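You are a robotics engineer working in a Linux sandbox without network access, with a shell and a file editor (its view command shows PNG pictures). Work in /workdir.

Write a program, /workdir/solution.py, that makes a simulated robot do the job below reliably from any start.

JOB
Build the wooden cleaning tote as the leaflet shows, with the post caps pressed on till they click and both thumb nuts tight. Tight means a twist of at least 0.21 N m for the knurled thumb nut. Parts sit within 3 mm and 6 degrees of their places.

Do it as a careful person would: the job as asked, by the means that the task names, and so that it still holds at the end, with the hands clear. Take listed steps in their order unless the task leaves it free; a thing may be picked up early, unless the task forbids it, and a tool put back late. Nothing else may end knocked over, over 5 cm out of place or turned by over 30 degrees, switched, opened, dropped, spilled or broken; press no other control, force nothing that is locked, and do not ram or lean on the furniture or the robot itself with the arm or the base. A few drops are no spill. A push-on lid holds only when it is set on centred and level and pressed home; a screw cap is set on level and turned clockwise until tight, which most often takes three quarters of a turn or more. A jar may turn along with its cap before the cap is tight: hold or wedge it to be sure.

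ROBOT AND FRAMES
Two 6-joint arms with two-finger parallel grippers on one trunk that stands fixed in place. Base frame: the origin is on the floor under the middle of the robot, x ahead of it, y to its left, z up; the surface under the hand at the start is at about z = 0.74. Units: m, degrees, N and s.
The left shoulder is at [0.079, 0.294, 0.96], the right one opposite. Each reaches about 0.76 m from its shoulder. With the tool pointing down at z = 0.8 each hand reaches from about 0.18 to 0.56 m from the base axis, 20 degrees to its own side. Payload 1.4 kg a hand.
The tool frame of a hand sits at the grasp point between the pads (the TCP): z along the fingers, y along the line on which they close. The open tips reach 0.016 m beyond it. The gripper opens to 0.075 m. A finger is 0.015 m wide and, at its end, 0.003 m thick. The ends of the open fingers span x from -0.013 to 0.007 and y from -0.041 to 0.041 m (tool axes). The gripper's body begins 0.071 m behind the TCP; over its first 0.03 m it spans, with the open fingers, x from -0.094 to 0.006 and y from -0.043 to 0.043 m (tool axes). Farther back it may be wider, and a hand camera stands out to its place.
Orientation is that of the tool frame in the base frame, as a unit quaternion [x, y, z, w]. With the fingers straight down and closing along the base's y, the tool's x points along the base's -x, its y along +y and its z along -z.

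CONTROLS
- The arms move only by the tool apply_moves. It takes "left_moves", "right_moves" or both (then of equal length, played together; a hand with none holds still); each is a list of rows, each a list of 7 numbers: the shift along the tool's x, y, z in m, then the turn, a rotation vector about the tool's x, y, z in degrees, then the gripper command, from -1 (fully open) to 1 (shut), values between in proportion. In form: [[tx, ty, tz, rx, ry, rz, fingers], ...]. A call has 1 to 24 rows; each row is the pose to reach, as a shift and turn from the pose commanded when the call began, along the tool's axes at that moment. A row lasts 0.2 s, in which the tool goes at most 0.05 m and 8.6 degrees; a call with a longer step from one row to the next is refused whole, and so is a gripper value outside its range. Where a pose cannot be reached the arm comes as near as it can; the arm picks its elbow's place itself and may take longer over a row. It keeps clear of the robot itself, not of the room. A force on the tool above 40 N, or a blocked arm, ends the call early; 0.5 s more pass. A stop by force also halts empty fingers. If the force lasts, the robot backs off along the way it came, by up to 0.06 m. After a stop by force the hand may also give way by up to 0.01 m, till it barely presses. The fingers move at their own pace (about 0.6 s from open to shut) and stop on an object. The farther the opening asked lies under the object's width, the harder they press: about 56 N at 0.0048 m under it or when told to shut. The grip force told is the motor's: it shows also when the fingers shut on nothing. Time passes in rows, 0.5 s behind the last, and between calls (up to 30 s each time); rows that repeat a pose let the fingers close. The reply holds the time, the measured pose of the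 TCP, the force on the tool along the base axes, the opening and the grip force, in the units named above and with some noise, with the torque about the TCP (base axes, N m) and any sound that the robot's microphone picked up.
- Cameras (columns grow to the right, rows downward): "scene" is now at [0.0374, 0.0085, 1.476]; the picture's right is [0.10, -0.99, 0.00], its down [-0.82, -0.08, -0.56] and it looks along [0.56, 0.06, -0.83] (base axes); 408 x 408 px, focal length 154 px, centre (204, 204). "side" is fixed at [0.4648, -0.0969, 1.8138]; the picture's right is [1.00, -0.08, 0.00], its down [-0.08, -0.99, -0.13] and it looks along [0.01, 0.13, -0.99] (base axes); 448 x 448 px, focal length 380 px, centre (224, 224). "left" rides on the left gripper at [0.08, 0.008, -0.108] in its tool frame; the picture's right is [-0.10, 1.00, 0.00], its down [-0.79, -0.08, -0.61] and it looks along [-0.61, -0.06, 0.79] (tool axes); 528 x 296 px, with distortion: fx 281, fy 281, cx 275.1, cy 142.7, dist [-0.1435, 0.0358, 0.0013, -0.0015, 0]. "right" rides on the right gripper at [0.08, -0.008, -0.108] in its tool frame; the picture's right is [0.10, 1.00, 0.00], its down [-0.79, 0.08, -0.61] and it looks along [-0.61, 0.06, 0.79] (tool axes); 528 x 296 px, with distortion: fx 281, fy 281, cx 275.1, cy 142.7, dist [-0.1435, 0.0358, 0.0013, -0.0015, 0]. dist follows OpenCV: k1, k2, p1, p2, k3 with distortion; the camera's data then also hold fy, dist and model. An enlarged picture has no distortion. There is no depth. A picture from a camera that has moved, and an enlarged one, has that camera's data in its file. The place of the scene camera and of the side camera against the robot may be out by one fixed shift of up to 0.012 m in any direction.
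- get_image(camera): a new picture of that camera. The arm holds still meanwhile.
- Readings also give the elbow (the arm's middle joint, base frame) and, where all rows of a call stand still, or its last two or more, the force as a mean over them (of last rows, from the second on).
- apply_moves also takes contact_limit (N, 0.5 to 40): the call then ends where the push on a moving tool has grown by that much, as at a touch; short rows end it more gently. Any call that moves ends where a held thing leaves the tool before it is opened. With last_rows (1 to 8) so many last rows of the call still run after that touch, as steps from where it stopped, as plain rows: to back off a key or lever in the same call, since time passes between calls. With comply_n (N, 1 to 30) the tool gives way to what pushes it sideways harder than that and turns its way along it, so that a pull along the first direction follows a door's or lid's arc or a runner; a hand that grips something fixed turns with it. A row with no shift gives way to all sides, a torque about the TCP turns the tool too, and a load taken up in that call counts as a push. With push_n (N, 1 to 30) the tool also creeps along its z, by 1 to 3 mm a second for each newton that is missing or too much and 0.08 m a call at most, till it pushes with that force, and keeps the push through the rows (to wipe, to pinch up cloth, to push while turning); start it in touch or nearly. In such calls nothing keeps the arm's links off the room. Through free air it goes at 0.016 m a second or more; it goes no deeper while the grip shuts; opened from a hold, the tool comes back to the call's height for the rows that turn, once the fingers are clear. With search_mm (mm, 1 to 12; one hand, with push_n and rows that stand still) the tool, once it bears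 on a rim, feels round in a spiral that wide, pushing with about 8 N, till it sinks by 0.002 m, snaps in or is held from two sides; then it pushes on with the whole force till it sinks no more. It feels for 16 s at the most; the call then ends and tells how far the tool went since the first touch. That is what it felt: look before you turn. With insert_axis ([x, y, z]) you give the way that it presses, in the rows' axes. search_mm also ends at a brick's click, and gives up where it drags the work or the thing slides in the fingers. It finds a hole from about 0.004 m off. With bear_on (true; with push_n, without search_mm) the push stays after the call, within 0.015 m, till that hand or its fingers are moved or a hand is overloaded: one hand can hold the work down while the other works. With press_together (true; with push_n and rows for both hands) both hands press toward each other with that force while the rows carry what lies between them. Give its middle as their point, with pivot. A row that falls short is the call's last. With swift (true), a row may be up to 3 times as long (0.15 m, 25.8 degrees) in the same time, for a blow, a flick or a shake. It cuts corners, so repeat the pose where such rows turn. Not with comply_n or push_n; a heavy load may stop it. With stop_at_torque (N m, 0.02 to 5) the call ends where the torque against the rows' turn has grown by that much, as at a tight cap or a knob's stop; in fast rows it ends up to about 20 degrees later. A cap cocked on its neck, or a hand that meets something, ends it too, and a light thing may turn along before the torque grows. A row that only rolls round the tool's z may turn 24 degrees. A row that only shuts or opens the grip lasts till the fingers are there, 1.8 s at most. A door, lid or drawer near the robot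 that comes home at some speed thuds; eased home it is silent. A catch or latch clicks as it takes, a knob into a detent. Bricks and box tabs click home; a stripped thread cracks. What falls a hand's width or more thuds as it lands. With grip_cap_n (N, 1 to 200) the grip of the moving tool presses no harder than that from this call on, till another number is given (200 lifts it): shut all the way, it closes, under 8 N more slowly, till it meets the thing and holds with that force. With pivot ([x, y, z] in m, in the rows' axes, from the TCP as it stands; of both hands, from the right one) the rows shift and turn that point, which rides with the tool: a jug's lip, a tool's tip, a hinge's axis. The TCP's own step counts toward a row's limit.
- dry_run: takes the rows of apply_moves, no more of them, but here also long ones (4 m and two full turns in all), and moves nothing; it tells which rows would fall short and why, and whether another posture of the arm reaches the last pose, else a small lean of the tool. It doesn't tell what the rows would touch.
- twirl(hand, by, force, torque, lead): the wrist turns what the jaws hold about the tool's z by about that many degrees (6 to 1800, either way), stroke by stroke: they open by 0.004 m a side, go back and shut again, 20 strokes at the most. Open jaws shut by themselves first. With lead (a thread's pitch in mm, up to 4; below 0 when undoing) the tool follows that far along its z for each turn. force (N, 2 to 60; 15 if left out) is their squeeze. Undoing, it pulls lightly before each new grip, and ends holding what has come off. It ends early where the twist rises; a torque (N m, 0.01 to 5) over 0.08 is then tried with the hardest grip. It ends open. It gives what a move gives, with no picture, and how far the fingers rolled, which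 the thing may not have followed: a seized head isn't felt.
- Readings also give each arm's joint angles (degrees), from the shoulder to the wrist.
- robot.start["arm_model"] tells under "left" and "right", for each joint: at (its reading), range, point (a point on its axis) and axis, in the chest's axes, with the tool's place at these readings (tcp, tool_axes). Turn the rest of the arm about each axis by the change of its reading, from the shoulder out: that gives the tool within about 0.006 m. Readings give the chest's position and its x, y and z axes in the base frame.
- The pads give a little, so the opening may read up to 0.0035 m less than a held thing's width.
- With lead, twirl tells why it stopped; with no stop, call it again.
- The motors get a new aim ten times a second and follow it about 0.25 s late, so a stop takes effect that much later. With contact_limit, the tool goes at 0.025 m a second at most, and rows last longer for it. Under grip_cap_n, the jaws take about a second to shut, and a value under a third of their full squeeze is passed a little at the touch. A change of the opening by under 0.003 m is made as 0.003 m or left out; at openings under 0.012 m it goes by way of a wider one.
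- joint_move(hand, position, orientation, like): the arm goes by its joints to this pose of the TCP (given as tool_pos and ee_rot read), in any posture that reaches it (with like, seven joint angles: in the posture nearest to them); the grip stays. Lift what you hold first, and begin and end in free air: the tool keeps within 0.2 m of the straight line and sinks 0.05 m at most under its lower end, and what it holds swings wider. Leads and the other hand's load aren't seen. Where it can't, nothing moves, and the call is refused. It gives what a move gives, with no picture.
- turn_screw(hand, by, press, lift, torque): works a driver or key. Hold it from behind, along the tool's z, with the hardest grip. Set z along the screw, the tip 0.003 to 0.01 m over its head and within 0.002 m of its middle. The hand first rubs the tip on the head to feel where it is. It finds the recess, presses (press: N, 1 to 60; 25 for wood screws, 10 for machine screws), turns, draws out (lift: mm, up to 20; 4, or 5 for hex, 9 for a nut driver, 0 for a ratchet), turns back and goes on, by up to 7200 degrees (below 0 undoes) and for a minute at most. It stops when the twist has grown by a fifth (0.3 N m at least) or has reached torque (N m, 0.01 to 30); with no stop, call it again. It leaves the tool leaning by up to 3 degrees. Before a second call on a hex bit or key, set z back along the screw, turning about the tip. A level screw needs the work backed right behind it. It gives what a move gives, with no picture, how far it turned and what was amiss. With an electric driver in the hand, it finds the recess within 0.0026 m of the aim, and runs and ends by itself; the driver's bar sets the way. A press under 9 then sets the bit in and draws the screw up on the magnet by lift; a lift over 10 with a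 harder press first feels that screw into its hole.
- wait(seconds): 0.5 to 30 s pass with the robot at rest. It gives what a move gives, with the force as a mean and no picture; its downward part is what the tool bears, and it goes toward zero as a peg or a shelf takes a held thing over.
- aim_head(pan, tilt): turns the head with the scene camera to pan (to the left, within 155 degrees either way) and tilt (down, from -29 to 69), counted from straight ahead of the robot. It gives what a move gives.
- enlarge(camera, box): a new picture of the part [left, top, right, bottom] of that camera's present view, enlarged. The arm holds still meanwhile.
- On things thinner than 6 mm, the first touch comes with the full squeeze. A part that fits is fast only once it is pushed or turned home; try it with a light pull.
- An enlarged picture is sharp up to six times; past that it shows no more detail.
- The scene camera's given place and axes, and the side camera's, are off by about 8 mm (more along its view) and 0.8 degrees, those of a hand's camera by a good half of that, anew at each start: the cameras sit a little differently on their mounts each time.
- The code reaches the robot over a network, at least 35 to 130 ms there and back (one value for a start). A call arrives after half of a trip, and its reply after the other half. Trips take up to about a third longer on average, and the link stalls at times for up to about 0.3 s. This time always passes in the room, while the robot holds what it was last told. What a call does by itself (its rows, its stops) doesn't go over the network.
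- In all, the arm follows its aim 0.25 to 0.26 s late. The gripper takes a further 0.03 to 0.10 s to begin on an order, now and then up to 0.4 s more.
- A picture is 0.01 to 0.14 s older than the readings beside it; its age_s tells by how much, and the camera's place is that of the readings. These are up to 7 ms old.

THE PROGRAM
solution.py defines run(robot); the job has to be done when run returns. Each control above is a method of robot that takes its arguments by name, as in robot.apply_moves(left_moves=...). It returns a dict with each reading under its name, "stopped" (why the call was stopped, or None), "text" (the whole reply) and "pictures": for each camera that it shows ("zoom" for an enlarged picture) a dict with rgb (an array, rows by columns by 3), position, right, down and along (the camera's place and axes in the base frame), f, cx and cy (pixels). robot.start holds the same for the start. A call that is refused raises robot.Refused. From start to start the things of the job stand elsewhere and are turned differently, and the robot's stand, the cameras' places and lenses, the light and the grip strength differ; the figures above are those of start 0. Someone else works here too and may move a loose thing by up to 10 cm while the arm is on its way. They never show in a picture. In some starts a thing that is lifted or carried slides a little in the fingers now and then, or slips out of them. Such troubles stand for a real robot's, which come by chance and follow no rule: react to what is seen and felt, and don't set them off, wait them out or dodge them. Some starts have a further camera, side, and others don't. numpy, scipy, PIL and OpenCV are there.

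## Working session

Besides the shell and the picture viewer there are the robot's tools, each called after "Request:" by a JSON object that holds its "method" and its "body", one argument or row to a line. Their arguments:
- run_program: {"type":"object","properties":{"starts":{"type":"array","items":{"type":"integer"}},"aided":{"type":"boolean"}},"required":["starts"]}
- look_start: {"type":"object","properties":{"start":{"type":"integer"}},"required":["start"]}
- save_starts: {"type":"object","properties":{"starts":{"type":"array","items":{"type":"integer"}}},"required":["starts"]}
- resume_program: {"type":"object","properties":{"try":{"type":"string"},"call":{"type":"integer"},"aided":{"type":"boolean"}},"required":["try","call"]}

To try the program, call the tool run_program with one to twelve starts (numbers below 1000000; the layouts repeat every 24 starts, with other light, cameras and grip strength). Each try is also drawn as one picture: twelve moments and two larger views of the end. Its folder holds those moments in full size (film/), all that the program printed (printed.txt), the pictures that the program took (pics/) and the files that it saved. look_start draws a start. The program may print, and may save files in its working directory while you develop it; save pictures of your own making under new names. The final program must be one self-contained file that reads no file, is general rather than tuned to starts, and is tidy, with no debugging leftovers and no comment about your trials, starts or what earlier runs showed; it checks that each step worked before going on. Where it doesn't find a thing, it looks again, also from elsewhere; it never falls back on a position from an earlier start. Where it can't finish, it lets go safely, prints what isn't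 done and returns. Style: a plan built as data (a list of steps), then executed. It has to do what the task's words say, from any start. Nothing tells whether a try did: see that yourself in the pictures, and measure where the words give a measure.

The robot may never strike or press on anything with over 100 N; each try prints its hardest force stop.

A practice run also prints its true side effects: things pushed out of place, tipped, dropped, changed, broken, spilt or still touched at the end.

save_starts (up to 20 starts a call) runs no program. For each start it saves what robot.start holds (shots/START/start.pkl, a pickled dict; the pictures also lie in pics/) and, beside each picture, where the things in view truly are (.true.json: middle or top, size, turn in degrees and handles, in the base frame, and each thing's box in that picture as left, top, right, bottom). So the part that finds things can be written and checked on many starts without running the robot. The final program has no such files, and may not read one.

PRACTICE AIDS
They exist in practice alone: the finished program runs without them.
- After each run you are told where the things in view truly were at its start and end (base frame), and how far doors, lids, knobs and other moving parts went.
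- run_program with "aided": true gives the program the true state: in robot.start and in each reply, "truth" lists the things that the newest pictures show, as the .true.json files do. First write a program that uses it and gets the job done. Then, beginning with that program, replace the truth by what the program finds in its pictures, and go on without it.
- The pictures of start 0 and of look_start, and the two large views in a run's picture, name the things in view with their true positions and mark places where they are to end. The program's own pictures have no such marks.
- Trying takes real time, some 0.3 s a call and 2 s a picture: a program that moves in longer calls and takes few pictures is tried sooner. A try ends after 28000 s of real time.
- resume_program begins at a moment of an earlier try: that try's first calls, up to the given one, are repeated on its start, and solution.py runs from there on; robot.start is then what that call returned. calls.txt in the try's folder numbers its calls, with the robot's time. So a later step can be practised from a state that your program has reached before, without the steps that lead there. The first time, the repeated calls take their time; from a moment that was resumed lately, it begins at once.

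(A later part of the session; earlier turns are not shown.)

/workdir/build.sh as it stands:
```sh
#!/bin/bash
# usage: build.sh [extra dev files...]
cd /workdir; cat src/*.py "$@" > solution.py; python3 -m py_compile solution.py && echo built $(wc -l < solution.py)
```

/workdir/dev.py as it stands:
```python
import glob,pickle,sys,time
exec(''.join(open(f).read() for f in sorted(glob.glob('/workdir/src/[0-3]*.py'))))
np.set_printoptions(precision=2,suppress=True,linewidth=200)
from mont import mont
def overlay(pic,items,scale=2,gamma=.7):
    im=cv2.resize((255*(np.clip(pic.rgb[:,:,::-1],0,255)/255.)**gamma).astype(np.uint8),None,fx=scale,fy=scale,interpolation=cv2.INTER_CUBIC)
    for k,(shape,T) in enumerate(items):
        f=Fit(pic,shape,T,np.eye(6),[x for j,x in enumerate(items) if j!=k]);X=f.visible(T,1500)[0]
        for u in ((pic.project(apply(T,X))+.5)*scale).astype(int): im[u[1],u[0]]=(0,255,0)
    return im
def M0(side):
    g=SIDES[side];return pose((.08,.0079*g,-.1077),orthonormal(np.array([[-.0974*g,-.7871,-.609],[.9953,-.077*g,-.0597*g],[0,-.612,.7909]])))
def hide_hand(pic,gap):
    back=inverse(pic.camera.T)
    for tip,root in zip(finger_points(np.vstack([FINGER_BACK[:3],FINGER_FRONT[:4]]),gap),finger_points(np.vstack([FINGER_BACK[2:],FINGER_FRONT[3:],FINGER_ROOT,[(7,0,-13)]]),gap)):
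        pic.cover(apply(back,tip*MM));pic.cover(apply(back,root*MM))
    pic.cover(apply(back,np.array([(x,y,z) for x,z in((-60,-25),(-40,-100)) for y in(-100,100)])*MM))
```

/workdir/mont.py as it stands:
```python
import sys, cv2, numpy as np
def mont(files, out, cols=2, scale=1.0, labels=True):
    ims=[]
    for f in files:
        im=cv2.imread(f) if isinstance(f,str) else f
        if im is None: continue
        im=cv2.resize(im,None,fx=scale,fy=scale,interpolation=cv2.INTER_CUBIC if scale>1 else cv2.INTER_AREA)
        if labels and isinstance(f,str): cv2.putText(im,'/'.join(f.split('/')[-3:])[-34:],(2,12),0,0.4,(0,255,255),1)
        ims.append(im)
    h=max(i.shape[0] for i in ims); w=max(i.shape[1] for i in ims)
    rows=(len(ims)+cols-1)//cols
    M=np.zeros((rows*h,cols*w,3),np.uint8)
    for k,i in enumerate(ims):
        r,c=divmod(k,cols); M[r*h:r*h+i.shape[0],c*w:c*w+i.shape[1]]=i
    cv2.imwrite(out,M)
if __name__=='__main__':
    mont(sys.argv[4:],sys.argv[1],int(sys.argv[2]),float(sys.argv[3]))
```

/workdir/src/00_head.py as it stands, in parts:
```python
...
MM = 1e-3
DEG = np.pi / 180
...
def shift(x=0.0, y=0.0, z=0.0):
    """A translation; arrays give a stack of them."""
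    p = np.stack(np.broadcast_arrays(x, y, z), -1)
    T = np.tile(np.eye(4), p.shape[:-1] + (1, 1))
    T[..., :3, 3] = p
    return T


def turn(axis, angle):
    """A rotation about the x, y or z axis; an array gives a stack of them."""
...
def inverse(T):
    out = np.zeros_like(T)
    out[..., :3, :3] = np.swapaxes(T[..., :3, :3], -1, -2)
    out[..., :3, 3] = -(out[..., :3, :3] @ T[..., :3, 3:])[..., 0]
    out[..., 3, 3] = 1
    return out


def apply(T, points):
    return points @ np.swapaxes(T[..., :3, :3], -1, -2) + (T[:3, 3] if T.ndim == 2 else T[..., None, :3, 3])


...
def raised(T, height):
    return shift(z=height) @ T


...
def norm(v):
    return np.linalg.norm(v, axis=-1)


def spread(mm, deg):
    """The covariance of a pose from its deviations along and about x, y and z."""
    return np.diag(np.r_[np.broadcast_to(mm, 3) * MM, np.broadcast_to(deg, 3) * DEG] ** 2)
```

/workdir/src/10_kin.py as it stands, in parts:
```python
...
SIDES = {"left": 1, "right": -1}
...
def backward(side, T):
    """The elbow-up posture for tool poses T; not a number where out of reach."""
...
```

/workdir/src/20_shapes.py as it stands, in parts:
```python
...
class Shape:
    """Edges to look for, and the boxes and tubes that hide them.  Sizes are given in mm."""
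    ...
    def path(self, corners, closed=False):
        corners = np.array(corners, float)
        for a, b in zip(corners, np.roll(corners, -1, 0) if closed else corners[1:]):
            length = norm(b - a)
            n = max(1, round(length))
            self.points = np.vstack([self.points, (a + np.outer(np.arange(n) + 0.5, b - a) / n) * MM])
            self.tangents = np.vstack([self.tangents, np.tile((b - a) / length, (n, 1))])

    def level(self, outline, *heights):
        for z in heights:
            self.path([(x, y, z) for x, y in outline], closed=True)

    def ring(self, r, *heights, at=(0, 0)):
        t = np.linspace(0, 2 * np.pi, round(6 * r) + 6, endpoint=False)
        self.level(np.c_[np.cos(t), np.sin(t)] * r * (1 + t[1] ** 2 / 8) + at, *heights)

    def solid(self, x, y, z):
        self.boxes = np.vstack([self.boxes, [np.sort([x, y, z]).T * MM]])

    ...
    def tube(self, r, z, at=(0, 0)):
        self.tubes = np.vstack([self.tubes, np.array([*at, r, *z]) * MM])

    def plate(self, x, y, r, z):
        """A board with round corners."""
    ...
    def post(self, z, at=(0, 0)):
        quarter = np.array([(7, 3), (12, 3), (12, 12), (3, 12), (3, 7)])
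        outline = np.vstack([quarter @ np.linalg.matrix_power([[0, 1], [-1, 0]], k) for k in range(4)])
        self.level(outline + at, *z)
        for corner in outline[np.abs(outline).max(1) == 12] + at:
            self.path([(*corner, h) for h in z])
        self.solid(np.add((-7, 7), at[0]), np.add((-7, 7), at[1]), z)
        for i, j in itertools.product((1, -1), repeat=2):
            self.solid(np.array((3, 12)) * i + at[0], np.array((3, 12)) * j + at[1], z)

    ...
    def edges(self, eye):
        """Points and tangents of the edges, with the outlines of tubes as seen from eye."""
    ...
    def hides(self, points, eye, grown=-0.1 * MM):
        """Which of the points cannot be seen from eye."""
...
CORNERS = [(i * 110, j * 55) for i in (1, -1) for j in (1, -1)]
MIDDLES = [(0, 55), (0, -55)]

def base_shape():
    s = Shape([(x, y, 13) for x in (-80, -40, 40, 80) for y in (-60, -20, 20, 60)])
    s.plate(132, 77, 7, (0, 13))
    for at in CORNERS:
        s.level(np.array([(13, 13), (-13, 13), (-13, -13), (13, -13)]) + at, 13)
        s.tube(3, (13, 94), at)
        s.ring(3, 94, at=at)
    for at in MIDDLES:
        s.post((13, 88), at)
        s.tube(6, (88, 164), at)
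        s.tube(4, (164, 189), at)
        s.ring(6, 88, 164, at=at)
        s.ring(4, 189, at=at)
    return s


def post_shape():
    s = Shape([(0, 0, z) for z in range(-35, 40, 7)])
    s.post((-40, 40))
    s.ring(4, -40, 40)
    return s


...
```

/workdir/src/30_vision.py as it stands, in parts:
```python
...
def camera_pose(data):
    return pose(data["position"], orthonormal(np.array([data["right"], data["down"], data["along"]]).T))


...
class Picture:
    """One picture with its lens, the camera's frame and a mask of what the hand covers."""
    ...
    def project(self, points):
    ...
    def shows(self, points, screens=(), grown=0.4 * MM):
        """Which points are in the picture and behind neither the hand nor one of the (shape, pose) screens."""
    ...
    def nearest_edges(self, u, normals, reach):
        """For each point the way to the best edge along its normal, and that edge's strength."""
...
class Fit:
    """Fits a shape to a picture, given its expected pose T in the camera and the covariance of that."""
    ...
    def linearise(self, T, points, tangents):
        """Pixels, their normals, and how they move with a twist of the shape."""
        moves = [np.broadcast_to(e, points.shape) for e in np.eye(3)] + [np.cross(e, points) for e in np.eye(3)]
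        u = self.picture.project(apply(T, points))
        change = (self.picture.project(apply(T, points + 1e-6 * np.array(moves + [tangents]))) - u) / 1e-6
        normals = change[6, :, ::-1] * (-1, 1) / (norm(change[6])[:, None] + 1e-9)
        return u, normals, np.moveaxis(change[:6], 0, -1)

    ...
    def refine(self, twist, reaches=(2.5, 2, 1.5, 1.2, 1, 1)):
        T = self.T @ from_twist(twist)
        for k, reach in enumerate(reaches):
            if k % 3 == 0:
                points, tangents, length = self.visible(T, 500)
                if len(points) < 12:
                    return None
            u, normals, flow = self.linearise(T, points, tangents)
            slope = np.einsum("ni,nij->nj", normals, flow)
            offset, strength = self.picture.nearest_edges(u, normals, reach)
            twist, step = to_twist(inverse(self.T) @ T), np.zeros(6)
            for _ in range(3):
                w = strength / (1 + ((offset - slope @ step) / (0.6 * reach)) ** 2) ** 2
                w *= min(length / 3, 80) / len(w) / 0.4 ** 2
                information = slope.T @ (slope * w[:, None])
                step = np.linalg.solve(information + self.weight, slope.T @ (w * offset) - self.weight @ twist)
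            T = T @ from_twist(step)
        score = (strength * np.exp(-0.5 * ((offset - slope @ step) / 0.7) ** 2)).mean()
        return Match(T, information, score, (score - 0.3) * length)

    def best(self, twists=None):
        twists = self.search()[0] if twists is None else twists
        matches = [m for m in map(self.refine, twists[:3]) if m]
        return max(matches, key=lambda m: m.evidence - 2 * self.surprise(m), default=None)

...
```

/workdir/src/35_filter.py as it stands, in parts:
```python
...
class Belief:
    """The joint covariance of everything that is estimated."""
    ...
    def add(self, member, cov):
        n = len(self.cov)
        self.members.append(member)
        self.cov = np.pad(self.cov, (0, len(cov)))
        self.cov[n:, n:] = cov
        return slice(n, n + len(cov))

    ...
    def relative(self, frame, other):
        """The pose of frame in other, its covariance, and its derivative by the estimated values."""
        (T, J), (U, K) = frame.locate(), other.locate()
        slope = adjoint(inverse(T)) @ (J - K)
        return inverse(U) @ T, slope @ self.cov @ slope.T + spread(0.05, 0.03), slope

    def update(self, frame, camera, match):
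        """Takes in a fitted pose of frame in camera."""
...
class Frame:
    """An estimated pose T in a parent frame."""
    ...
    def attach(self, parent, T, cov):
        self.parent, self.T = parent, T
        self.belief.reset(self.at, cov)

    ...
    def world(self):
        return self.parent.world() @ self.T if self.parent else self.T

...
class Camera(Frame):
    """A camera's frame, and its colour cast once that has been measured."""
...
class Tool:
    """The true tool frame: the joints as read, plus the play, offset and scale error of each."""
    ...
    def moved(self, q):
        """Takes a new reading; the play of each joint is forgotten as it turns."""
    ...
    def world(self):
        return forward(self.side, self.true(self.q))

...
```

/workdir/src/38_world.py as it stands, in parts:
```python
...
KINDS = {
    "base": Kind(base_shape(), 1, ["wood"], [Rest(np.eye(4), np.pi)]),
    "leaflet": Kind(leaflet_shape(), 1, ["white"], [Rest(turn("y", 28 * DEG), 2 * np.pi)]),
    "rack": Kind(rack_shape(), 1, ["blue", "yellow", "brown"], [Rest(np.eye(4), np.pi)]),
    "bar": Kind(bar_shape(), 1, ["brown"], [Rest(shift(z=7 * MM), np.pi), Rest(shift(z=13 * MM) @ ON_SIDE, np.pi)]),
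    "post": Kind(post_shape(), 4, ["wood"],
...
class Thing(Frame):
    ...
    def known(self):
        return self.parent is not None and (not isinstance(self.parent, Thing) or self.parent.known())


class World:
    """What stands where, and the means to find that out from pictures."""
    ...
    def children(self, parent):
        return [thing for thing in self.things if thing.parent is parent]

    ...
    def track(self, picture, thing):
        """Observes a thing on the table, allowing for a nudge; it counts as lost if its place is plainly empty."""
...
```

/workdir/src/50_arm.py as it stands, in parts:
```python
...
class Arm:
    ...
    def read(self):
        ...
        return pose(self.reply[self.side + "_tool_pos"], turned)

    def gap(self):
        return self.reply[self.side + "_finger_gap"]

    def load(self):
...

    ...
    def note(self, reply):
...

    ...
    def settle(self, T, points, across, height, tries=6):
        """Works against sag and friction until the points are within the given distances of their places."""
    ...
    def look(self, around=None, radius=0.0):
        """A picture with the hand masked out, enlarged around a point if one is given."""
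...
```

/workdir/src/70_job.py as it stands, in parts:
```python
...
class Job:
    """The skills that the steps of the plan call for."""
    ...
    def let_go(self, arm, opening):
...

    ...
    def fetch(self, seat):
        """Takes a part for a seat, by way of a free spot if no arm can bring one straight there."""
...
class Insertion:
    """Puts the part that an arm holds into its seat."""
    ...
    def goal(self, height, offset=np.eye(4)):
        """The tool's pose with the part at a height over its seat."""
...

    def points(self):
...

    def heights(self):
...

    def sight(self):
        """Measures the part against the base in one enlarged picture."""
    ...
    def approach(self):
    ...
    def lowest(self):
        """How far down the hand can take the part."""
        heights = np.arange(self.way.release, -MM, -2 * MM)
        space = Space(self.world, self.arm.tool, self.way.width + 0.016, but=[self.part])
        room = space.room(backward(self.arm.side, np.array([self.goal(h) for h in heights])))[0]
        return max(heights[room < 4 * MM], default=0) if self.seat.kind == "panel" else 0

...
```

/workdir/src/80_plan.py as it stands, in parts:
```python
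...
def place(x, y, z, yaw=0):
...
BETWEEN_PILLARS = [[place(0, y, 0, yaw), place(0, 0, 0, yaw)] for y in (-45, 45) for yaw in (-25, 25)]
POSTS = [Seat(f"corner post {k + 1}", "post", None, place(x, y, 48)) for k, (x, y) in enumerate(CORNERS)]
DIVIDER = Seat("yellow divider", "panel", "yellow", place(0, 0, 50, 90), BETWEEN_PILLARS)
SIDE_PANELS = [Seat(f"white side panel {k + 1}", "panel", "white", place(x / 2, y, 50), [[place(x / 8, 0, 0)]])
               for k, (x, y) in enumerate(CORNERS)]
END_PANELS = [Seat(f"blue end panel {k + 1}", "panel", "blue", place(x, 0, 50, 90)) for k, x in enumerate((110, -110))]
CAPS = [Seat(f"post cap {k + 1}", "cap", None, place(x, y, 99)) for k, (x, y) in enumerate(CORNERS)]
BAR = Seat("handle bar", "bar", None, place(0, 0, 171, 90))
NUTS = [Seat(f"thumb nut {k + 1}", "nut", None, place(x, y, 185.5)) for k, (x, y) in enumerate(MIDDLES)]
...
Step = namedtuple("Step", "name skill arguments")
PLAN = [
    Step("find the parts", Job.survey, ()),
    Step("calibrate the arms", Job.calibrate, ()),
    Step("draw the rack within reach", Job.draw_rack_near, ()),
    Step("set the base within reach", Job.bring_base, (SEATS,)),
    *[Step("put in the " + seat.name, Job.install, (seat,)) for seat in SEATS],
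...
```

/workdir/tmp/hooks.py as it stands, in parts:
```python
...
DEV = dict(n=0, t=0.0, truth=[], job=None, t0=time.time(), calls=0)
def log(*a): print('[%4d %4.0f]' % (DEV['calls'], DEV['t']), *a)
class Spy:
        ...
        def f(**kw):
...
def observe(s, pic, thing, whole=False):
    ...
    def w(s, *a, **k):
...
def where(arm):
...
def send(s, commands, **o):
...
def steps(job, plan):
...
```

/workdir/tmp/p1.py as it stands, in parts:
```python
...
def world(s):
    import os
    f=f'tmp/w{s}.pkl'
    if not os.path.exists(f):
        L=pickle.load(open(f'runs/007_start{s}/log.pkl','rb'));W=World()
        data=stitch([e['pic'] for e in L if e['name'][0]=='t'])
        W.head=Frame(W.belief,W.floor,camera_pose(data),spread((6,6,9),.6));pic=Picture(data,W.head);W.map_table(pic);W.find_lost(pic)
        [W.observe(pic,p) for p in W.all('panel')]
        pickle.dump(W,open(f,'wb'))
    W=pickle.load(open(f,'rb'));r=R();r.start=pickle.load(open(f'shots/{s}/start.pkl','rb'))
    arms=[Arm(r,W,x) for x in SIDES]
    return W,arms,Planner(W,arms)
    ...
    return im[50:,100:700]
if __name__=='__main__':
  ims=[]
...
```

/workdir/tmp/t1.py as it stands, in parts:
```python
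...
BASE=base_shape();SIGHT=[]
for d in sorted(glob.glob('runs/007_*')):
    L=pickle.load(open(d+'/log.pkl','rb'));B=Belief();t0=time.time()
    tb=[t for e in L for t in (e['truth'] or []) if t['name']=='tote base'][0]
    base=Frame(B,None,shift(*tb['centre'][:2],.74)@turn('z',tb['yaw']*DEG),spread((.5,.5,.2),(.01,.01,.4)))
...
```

View /workdir/tmp/m.png

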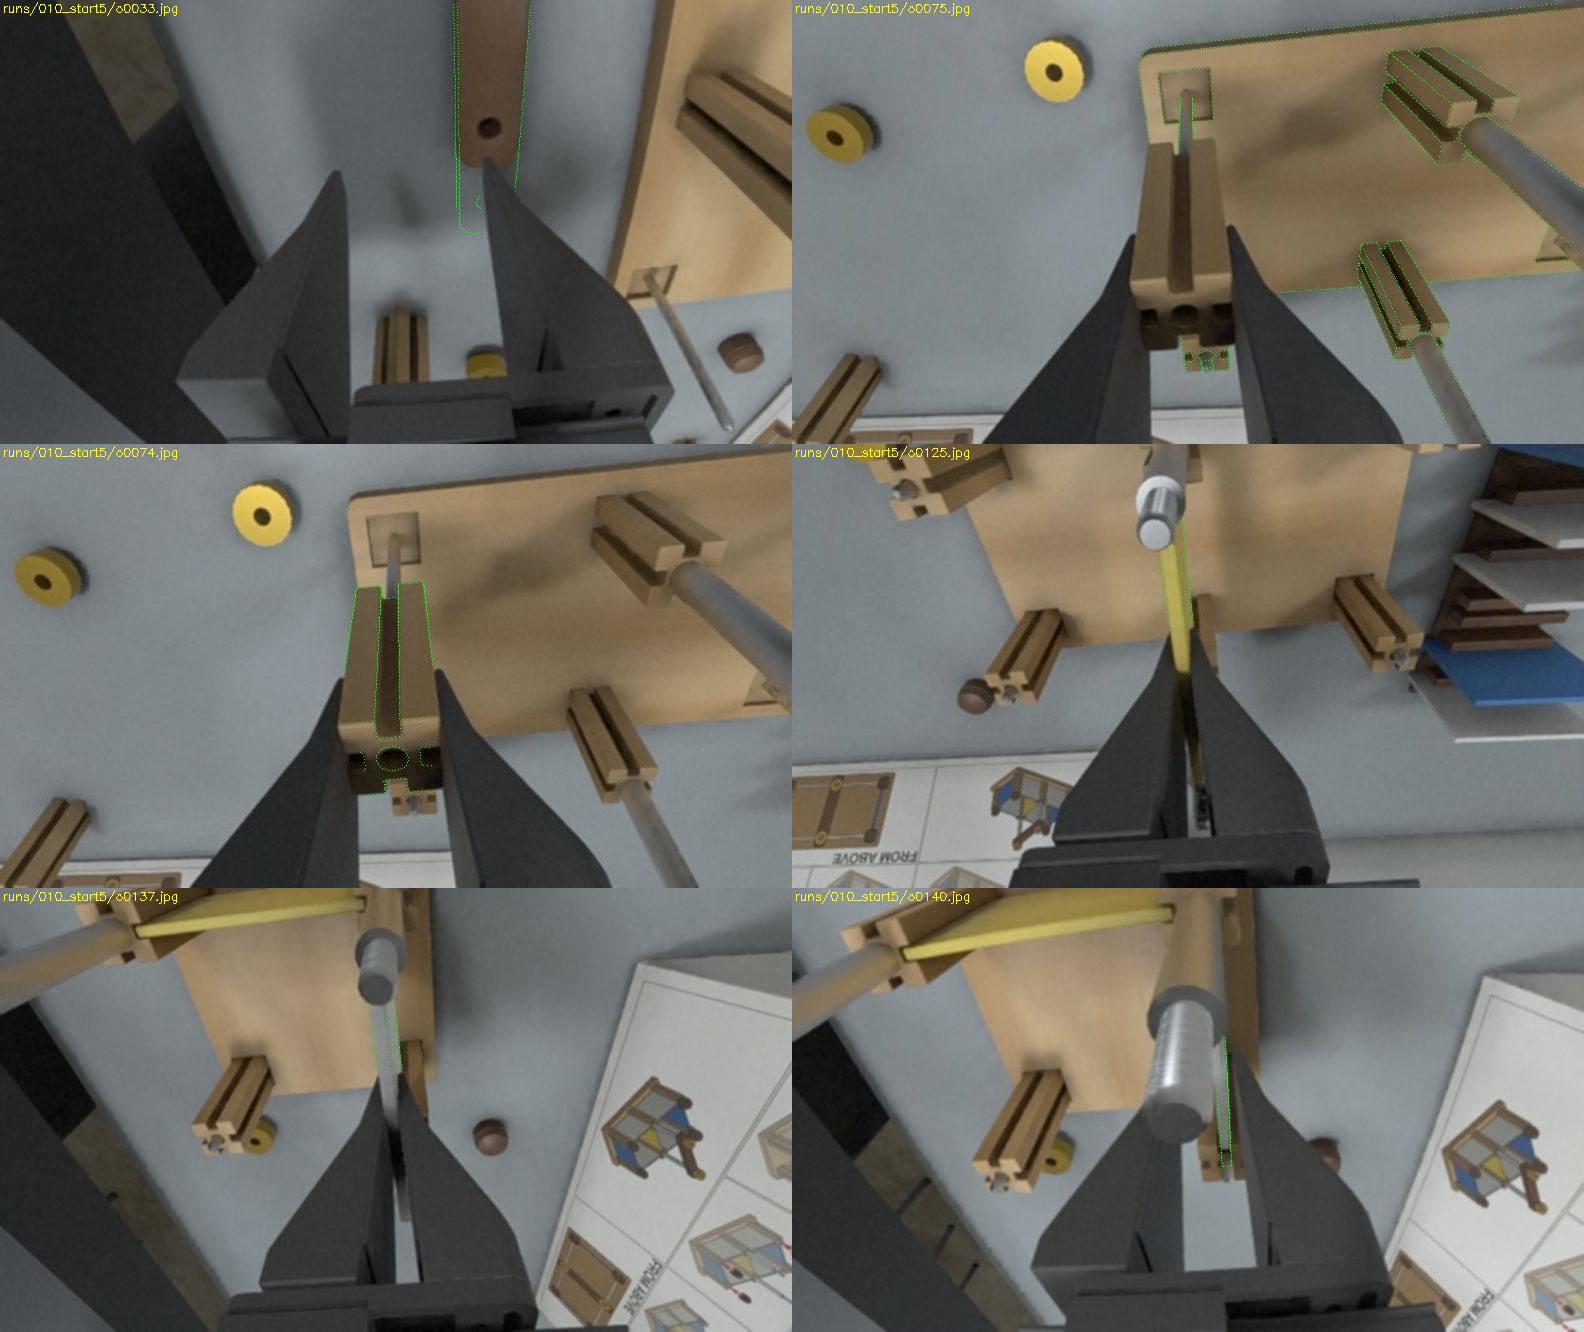

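```bash
cd /workdir && cat > tmp/g1.py <<'E'
exec(open('dev.py').read())
def joint_fit(fn,p,names,views,iters=4,sig=3):
    # views: list of (pic,T,cov,others)
    p=np.array(p,float);p0=p.copy()
    for it in range(iters):
        s=fn(*p);ds=[fn(*(p+1e-3*e)) for e in np.eye(len(p))];H=np.eye(len(p))/sig**2;g=(p0-p)/sig**2;sc=[]
        for v in views:
            pic,T,cov,others=v;f=Fit(pic,s,T,cov,others);m=f.refine(np.zeros(6),(2,1.5,1,1))
            if m is None or m.score<.5: continue
            v[1]=T=m.T;sc.append(m.score);eye=inverse(T)[:3,3];X,t=s.edges(eye);ok=~s.hides(X,eye);ok[ok]=pic.shows(apply(T,X[ok]),others)
            u,n,flow=f.linearise(T,X[ok],t[ok]);A=np.einsum('ni,nij->nj',n,flow);B=[]
            for d in ds:
                Y=d.edges(eye)[0]
                B.append(((pic.project(apply(T,Y[ok]))-u)*n).sum(1)/1e-3 if len(Y)==len(X) else np.zeros(ok.sum()))
            B=np.array(B).T;o,w=pic.nearest_edges(u,n,2.0);w=w/(1+(o/1.0)**2)**2*0.3
            J=np.c_[A,B];N=J.T@(J*w[:,None]);r=J.T@(w*o);Ai=np.linalg.inv(N[:6,:6]+np.linalg.inv(cov))
            H+=N[6:,6:]-N[6:,:6]@Ai@N[:6,6:];g+=r[6:]-N[6:,:6]@Ai@r[:6]
        p+=np.linalg.solve(H,g)*1.5
        print(len(sc),'%.3f'%np.mean(sc),' '.join('%s=%.2f'%x for x in zip(names.split(),p)),flush=True)
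    return p
def base(L,Wd,c,top,sock,mid,rod,pil,stud,rr,pr,sr,ph,gh):
    s=Shape();s.plate(L,Wd,c,(0,top))
    for at in CORNERS:
        s.level(np.array([(1,1),(-1,1),(-1,-1),(1,-1)])*sock+at,top);s.tube(rr,(top,rod),at);s.ring(rr,rod,at=at)
    for at in MIDDLES:
        q=np.array([(7,gh),(ph,gh),(ph,ph),(gh,ph),(gh,7)]);o=np.vstack([q@np.linalg.matrix_power([[0,1],[-1,0]],k) for k in range(4)])
        s.level(o+at,top,mid)
        for cn in o[np.abs(o).max(1)==ph]+at:s.path([(*cn,top),(*cn,mid)])
        s.solid(np.add((-7,7),at[0]),np.add((-7,7),at[1]),(top,mid))
        for i,j in itertools.product((1,-1),repeat=2):s.solid(np.array((gh,ph))*i+at[0],np.array((gh,ph))*j+at[1],(top,mid))
        s.tube(pr,(mid,pil),at);s.tube(sr,(pil,stud),at);s.ring(pr,mid,pil,at=at);s.ring(sr,stud,at=at)
    return s
if __name__=='__main__':
    views=[];BASE=base_shape()
    for d in sorted(glob.glob('runs/007_*'))[::2]:
        L=pickle.load(open(d+'/log.pkl','rb'));B=Belief()
        tb=[t for e in L for t in (e['truth'] or []) if t['name']=='tote base'][0]
        b=Frame(B,None,shift(*tb['centre'][:2],.74)@turn('z',tb['yaw']*DEG),spread((.5,.5,.2),(.01,.01,.4)))
        for s in SIDES:
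            tool=Tool(B,s,np.zeros(6));cam=Camera(B,tool,M0(s),spread((3,3,5.5),.3))
            for e in L:
                if e['cam']!=s or e['name'][0]=='f': continue
                pic=Picture(e['pic'],cam);tool.moved(backward(s,camera_pose(e['pic'])@inverse(M0(s))));hide_hand(pic,e['read'][s+'_finger_gap'])
                T,cov,_=B.relative(b,cam);m=Fit(pic,BASE,T,cov).best()
                if m.score>.6:
                    B.update(b,cam,m);pic.maps={};pic.slopes=None
                    if norm(m.T[:3,3])<.42: views.append([pic,m.T,spread(20,10),[]])
    joint_fit(base,[132.02,77.03,7,13.1,13.02,88.2,94.3,164.1,189.2,3.02,6.01,4.02,12.01,3.03],'L W c top sock mid rod pil stud rr pr sr ph gh',views,7)
E
OMP_NUM_THREADS=1 python3 tmp/g1.py
```

```text
21 0.770 L=131.67 W=76.71 c=7.81 top=12.96 sock=13.06 mid=87.62 rod=93.61 pil=163.10 stud=188.32 rr=2.86 pr=6.05 sr=3.86 ph=11.74 gh=2.99
21 0.784 L=131.74 W=76.76 c=7.78 top=12.95 sock=13.05 mid=87.66 rod=93.50 pil=163.12 stud=188.32 rr=2.87 pr=6.05 sr=3.78 ph=11.76 gh=3.00
21 0.783 L=131.73 W=76.75 c=7.77 top=12.98 sock=13.05 mid=87.68 rod=93.42 pil=163.13 stud=188.32 rr=2.87 pr=6.05 sr=3.75 ph=11.75 gh=3.00
21 0.785 L=131.73 W=76.76 c=7.79 top=12.97 sock=13.05 mid=87.67 rod=93.34 pil=163.13 stud=188.29 rr=2.87 pr=6.05 sr=3.73 ph=11.75 gh=3.00
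21 0.784 L=131.73 W=76.76 c=7.77 top=12.98 sock=13.05 mid=87.68 rod=93.27 pil=163.14 stud=188.28 rr=2.87 pr=6.05 sr=3.72 ph=11.75 gh=3.00
21 0.784 L=131.74 W=76.76 c=7.77 top=12.97 sock=13.05 mid=87.68 rod=93.19 pil=163.15 stud=188.26 rr=2.87 pr=6.05 sr=3.72 ph=11.75 gh=3.00
21 0.785 L=131.74 W=76.76 c=7.78 top=12.98 sock=13.05 mid=87.68 rod=93.12 pil=163.15 stud=188.25 rr=2.87 pr=6.05 sr=3.71 ph=11.75 gh=3.00
```

```bash
cd /workdir && cat >> tmp/hooks.py <<'E'
_observe2 = World.observe
def observe2(s, pic, thing, whole=False):
    r = _observe2(s, pic, thing, whole); f, m = DEV['fit']
    if r and DEV.get('keep') and pic.camera is not s.head:
        pickle.dump(dict(kind=thing.kind, held=isinstance(thing.parent, Tool), seated=thing.parent is s.base, rgb=pic.raw, f=pic.f, c=pic.centre + .5, dist=pic.dist, covered=pic.covered, T=m.T,
                         kids=[(c.kind, c.seat) for c in s.children(thing)] if whole else [],
                         others=[(t.kind, inverse(pic.camera.world()) @ t.world()) for t in s.things if t.known() and t is not thing and t.kind in KINDS and not (whole and t.parent is thing)]), open('k%04d.pkl' % DEV['n'], 'wb'))
    return r
World.observe = observe2
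_pic = Picture.__init__
def pic_init(s, data, camera): _pic(s, data, camera); s.raw = data['rgb']
Picture.__init__ = pic_init
def seated_truth(job):
    log('TRUTH', [(t['name'][-4:], t['foot_top_z'], t['tilt']) for t in DEV['truth'] if t['foot_top_z'][0] > .747 or t['tilt'] > 3])
E
python3 - <<'E'
p='/workdir/src/20_shapes.py';s=open(p).read()
old=s[s.index('def base_shape'):s.index('def post_shape')]
new='''def base_shape():
    s = Shape([(x, y, 15) for x in (-80, -40, 40, 80) for y in (-60, -20, 20, 60)])
    s.plate(131.75, 76.75, 7.8, (2, 15))
    for at in CORNERS:
        s.level(np.array([(13, 13), (-13, 13), (-13, -13), (13, -13)]) + at, 15)
        s.tube(2.9, (15, 95.5), at)
    for at in MIDDLES:
        s.post((15, 89.7), at)
        s.tube(6, (89.7, 165.1), at)
        s.tube(3.8, (165.1, 190.2), at)
        s.ring(6, 89.7, 165.1, at=at)
        s.ring(3.7, 190.2, at=at)
    return s


'''
s=s.replace(old,new)
s=s.replace("quarter = np.array([(7, 3), (12, 3), (12, 12), (3, 12), (3, 7)])","half = 11.8\n        quarter = np.array([(7, 3), (half, 3), (half, half), (3, half), (3, 7)])")
s=s.replace("np.abs(outline).max(1) == 12]","np.abs(outline).max(1) == half]")
s=s.replace("self.solid(np.array((3, 12)) * i + at[0], np.array((3, 12)) * j + at[1], z)","self.solid(np.array((3, half)) * i + at[0], np.array((3, half)) * j + at[1], z)")
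s=s.replace('''    s.post((-40, 40))
    s.ring(4, -40, 40)''','''    s.post((-39.8, 39.8))
    s.ring(4, -39.8, 39.8)''')
open(p,'w').write(s)
p='/workdir/src/80_plan.py';s=open(p).read()
s=s.replace("place(x, y, 48)","place(x, y, 50)").replace("0, 0, 50, 90","0, 0, 52, 90").replace("y, 50), [[","y, 52), [[").replace("x, 0, 50, 90","x, 0, 52, 90").replace("y, 99)","y, 101)").replace("171, 90","172, 90").replace("185.5","186.5")
open(p,'w').write(s)
p='/workdir/src/70_job.py';s=open(p).read()
s=s.replace("heights[room < 4 * MM]","heights[room < 8 * MM]")
open(p,'w').write(s)
E
cat > tmp/e3.py <<'E'
def cap_test(job, seat, mode):
    arm = job.fetch(seat); ins = Insertion(job, arm, seat); DEV['ins'] = ins; part = ins.part
    ins.approach(); ins.sight()
    arm.settle(ins.goal(12 * MM), ins.points(), 0.5 * MM, 1.5 * MM)
    for k in range(5): arm.send([raised(arm.command, -3 * MM)]); 
    arm.look(); seated_truth(job)
    if mode == 0:
        for n in (8, 15, 22, 30):
            arm.send([arm.command] * 15, push_n=n); log('push', n, arm.reply['text'][-300:].replace('\n', ' | ') if n == 8 else '')
            arm.look(); seated_truth(job)
    elif mode == 1:
        arm.send([arm.command] * 3, push_n=30, search_mm=3); arm.look(); seated_truth(job)
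    else:
        for k in range(10):
            arm.send([raised(arm.command, -5 * MM)])
            if 'click' in arm.reply['text']: break
        arm.look(); seated_truth(job)
        for k in range(k + 2): arm.send([raised(arm.command, 5 * MM)])
    DEV['ins'] = None
    part.seat = seat.T; part.attach(job.world.base, seat.T @ ins.turn, spread((0.7, 0.7, 3), (1, 1, .1)))
    job.let_go(arm, .046); pic = arm.look(); job.world.track(pic, job.world.base); job.world.observe(arm.look(part.world()[:3, 3], .03), part); seated_truth(job)
def nut_test(job, seat):
    arm = job.fetch(seat); ins = Insertion(job, arm, seat); DEV['ins'] = ins; part = ins.part
    ins.approach(); ins.sight()
    arm.settle(ins.goal(15 * MM), ins.points(), 0.5 * MM, 1.5 * MM)
    for k in range(4): arm.send([raised(arm.command, -3 * MM)]); 
    arm.look(); seated_truth(job)
    for k in range(3):
        arm.note(job.robot.twirl(hand=arm.side, by=900, force=15, torque=0.3, lead=1.25)); arm.command = arm.read(); log('twirl', ins.heights() * 1e3, arm.gap(), where(arm))
        arm.look(); log([t for t in DEV['truth'] if 'nut' in t['name']])
    DEV['ins'] = None
    part.seat = seat.T; part.attach(job.world.base, seat.T @ ins.turn, spread((0.7, 0.7, 3), (1, 1, .1)))
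    job.let_go(arm, .046); pic = arm.look(); job.world.track(pic, job.world.base); job.world.observe(arm.look(part.world()[:3, 3], .03), part); seated_truth(job)
def experiment(job):
    DEV['keep'] = True
    steps(job, PLAN[:4] + [PLAN[4], PLAN[5], PLAN[7]])
    seated_truth(job)
    steps(job, [Step('cap', cap_test, (CAPS[k], m)) for k, m in ((0, 0), (1, 1), (3, 2))])
    steps(job, [Step('bar', Job.install, (BAR,))]); seated_truth(job)
    steps(job, [Step('nut', nut_test, (s,)) for s in NUTS])
E
./build.sh tmp/hooks.py tmp/e3.py
```

```text
built 1926
```

Request:
{"method": "run_program", "body": {
  "starts": [5,8],
  "aided": true
}}

```text
start 5: the program ran to its end; ended at 647 s after 448 calls; force stops 1, the hardest at 41 N; side effects: wc nut1 is still touched; picture: runs/011_start5/film.png
truly, at the start (base frame, m): tote base middle [0.426, 0.154, 0.834], turned -89.0 degrees; grooved post middle [0.375, -0.326, 0.78], turned -78.0 degrees; grooved post middle [0.376, -0.096, 0.78], turned 69.0 degrees; grooved post middle [0.487, -0.244, 0.78], turned -103.0 degrees; grooved post middle [0.226, 0.013, 0.78], turned 45.0 degrees; tote panel middle [0.285, 0.366, 0.783], turned -92.0 degrees; tote panel middle [0.353, 0.363, 0.783], turned -92.0 degrees; tote panel middle [0.387, 0.362, 0.783], turned -92.0 degrees; tote panel middle [0.489, 0.357, 0.783], turned -92.0 degrees; tote panel middle [0.319, 0.365, 0.783], turned -92.0 degrees; tote panel middle [0.455, 0.359, 0.783], turned -92.0 degrees; tote panel middle [0.421, 0.36, 0.783], turned -92.0 degrees; handle bar middle [0.252, 0.146, 0.747], turned -1.0 degrees; post cap middle [0.495, -0.368, 0.751], turned -49.0 degrees; post cap middle [0.378, -0.425, 0.751],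 turned -33.0 degrees; post cap middle [0.472, -0.056, 0.751], turned 149.0 degrees
truly, at the end (base frame, m): tote base middle [0.348, 0.146, 0.834], turned -92.0 degrees; grooved post middle [0.375, -0.326, 0.78], turned -78.0 degrees; grooved post middle [0.398, 0.035, 0.79], turned 88.0 degrees; grooved post middle [0.297, 0.258, 0.79], turned -2.0 degrees; grooved post middle [0.288, 0.039, 0.79], turned 87.0 degrees; tote panel middle [0.285, 0.366, 0.783], turned -92.0 degrees; tote panel middle [0.353, 0.363, 0.783], turned -92.0 degrees; tote panel middle [0.387, 0.362, 0.783], turned -92.0 degrees; tote panel middle [0.489, 0.357, 0.783], turned -92.0 degrees; tote panel middle [0.319, 0.365, 0.783], turned -92.0 degrees; tote panel middle [0.455, 0.359, 0.783], turned -92.0 degrees; tote panel middle [0.421, 0.36, 0.783], turned -92.0 degrees; handle bar middle [0.347, 0.146, 0.912], turned 88.0 degrees; post cap middle [0.288, 0.038, 0.841], turned -125.0 degrees; post cap middle [0.378, -0.425, 0.751], turned -33.0 degrees; post cap middle [0.398, 0.034, 0.841], turned 152.0 degrees

start 8: the program ran to its end; ended at 503 s after 351 calls; force stops 2, the hardest at 40 N; side effects: wc cap3 is still touched; picture: runs/011_start8/film.png
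truly, at the start (base frame, m): tote base middle [0.554, 0.162, 0.834], turned -21.0 degrees; grooved post middle [0.354, -0.047, 0.78], turned 14.0 degrees; grooved post middle [0.464, -0.19, 0.78], turned 19.0 degrees; grooved post middle [0.506, -0.345, 0.78], turned -76.0 degrees; grooved post middle [0.284, -0.413, 0.78], turned 30.0 degrees; tote panel middle [0.31, 0.356, 0.783], turned -78.0 degrees; tote panel middle [0.376, 0.37, 0.783], turned -78.0 degrees; tote panel middle [0.41, 0.377, 0.783], turned -78.0 degrees; tote panel middle [0.51, 0.397, 0.783], turned -78.0 degrees; tote panel middle [0.343, 0.363, 0.783], turned -78.0 degrees; tote panel middle [0.476, 0.39, 0.783], turned -78.0 degrees; tote panel middle [0.443, 0.383, 0.783], turned -78.0 degrees; handle bar middle [0.298, 0.099, 0.747], turned -9.0 degrees; post cap middle [0.267, -0.187, 0.751], turned -145.0 degrees; post cap middle [0.349, -0.388, 0.751], turned -43.0 degrees; post cap middle [0.41, -0.287, 0.751], turned 61.0 degrees
truly, at the end (base frame, m): tote base middle [0.353, 0.086, 0.834], turned -117.0 degrees; grooved post middle [0.352, -0.038, 0.79], turned -27.0 degrees; grooved post middle [0.355, 0.208, 0.79], turned 63.0 degrees; grooved post middle [0.506, -0.345, 0.78], turned -76.0 degrees; grooved post middle [0.254, 0.014, 0.79], turned 62.0 degrees; tote panel middle [0.31, 0.356, 0.783], turned -78.0 degrees; tote panel middle [0.376, 0.37, 0.783], turned -78.0 degrees; tote panel middle [0.41, 0.377, 0.783], turned -78.0 degrees; tote panel middle [0.51, 0.397, 0.783], turned -78.0 degrees; tote panel middle [0.343, 0.363, 0.783], turned -78.0 degrees; tote panel middle [0.476, 0.39, 0.783], turned -78.0 degrees; tote panel middle [0.443, 0.383, 0.783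], turned -78.0 degrees; handle bar middle [0.463, -0.053, 0.747], turned -57.0 degrees; post cap middle [0.528, 0.185, 0.754], turned 15.0 degrees; post cap middle [0.436, 0.045, 0.751], turned 145.0 degrees; post cap middle [0.352, -0.037, 0.841], turned -27.0 degrees
```

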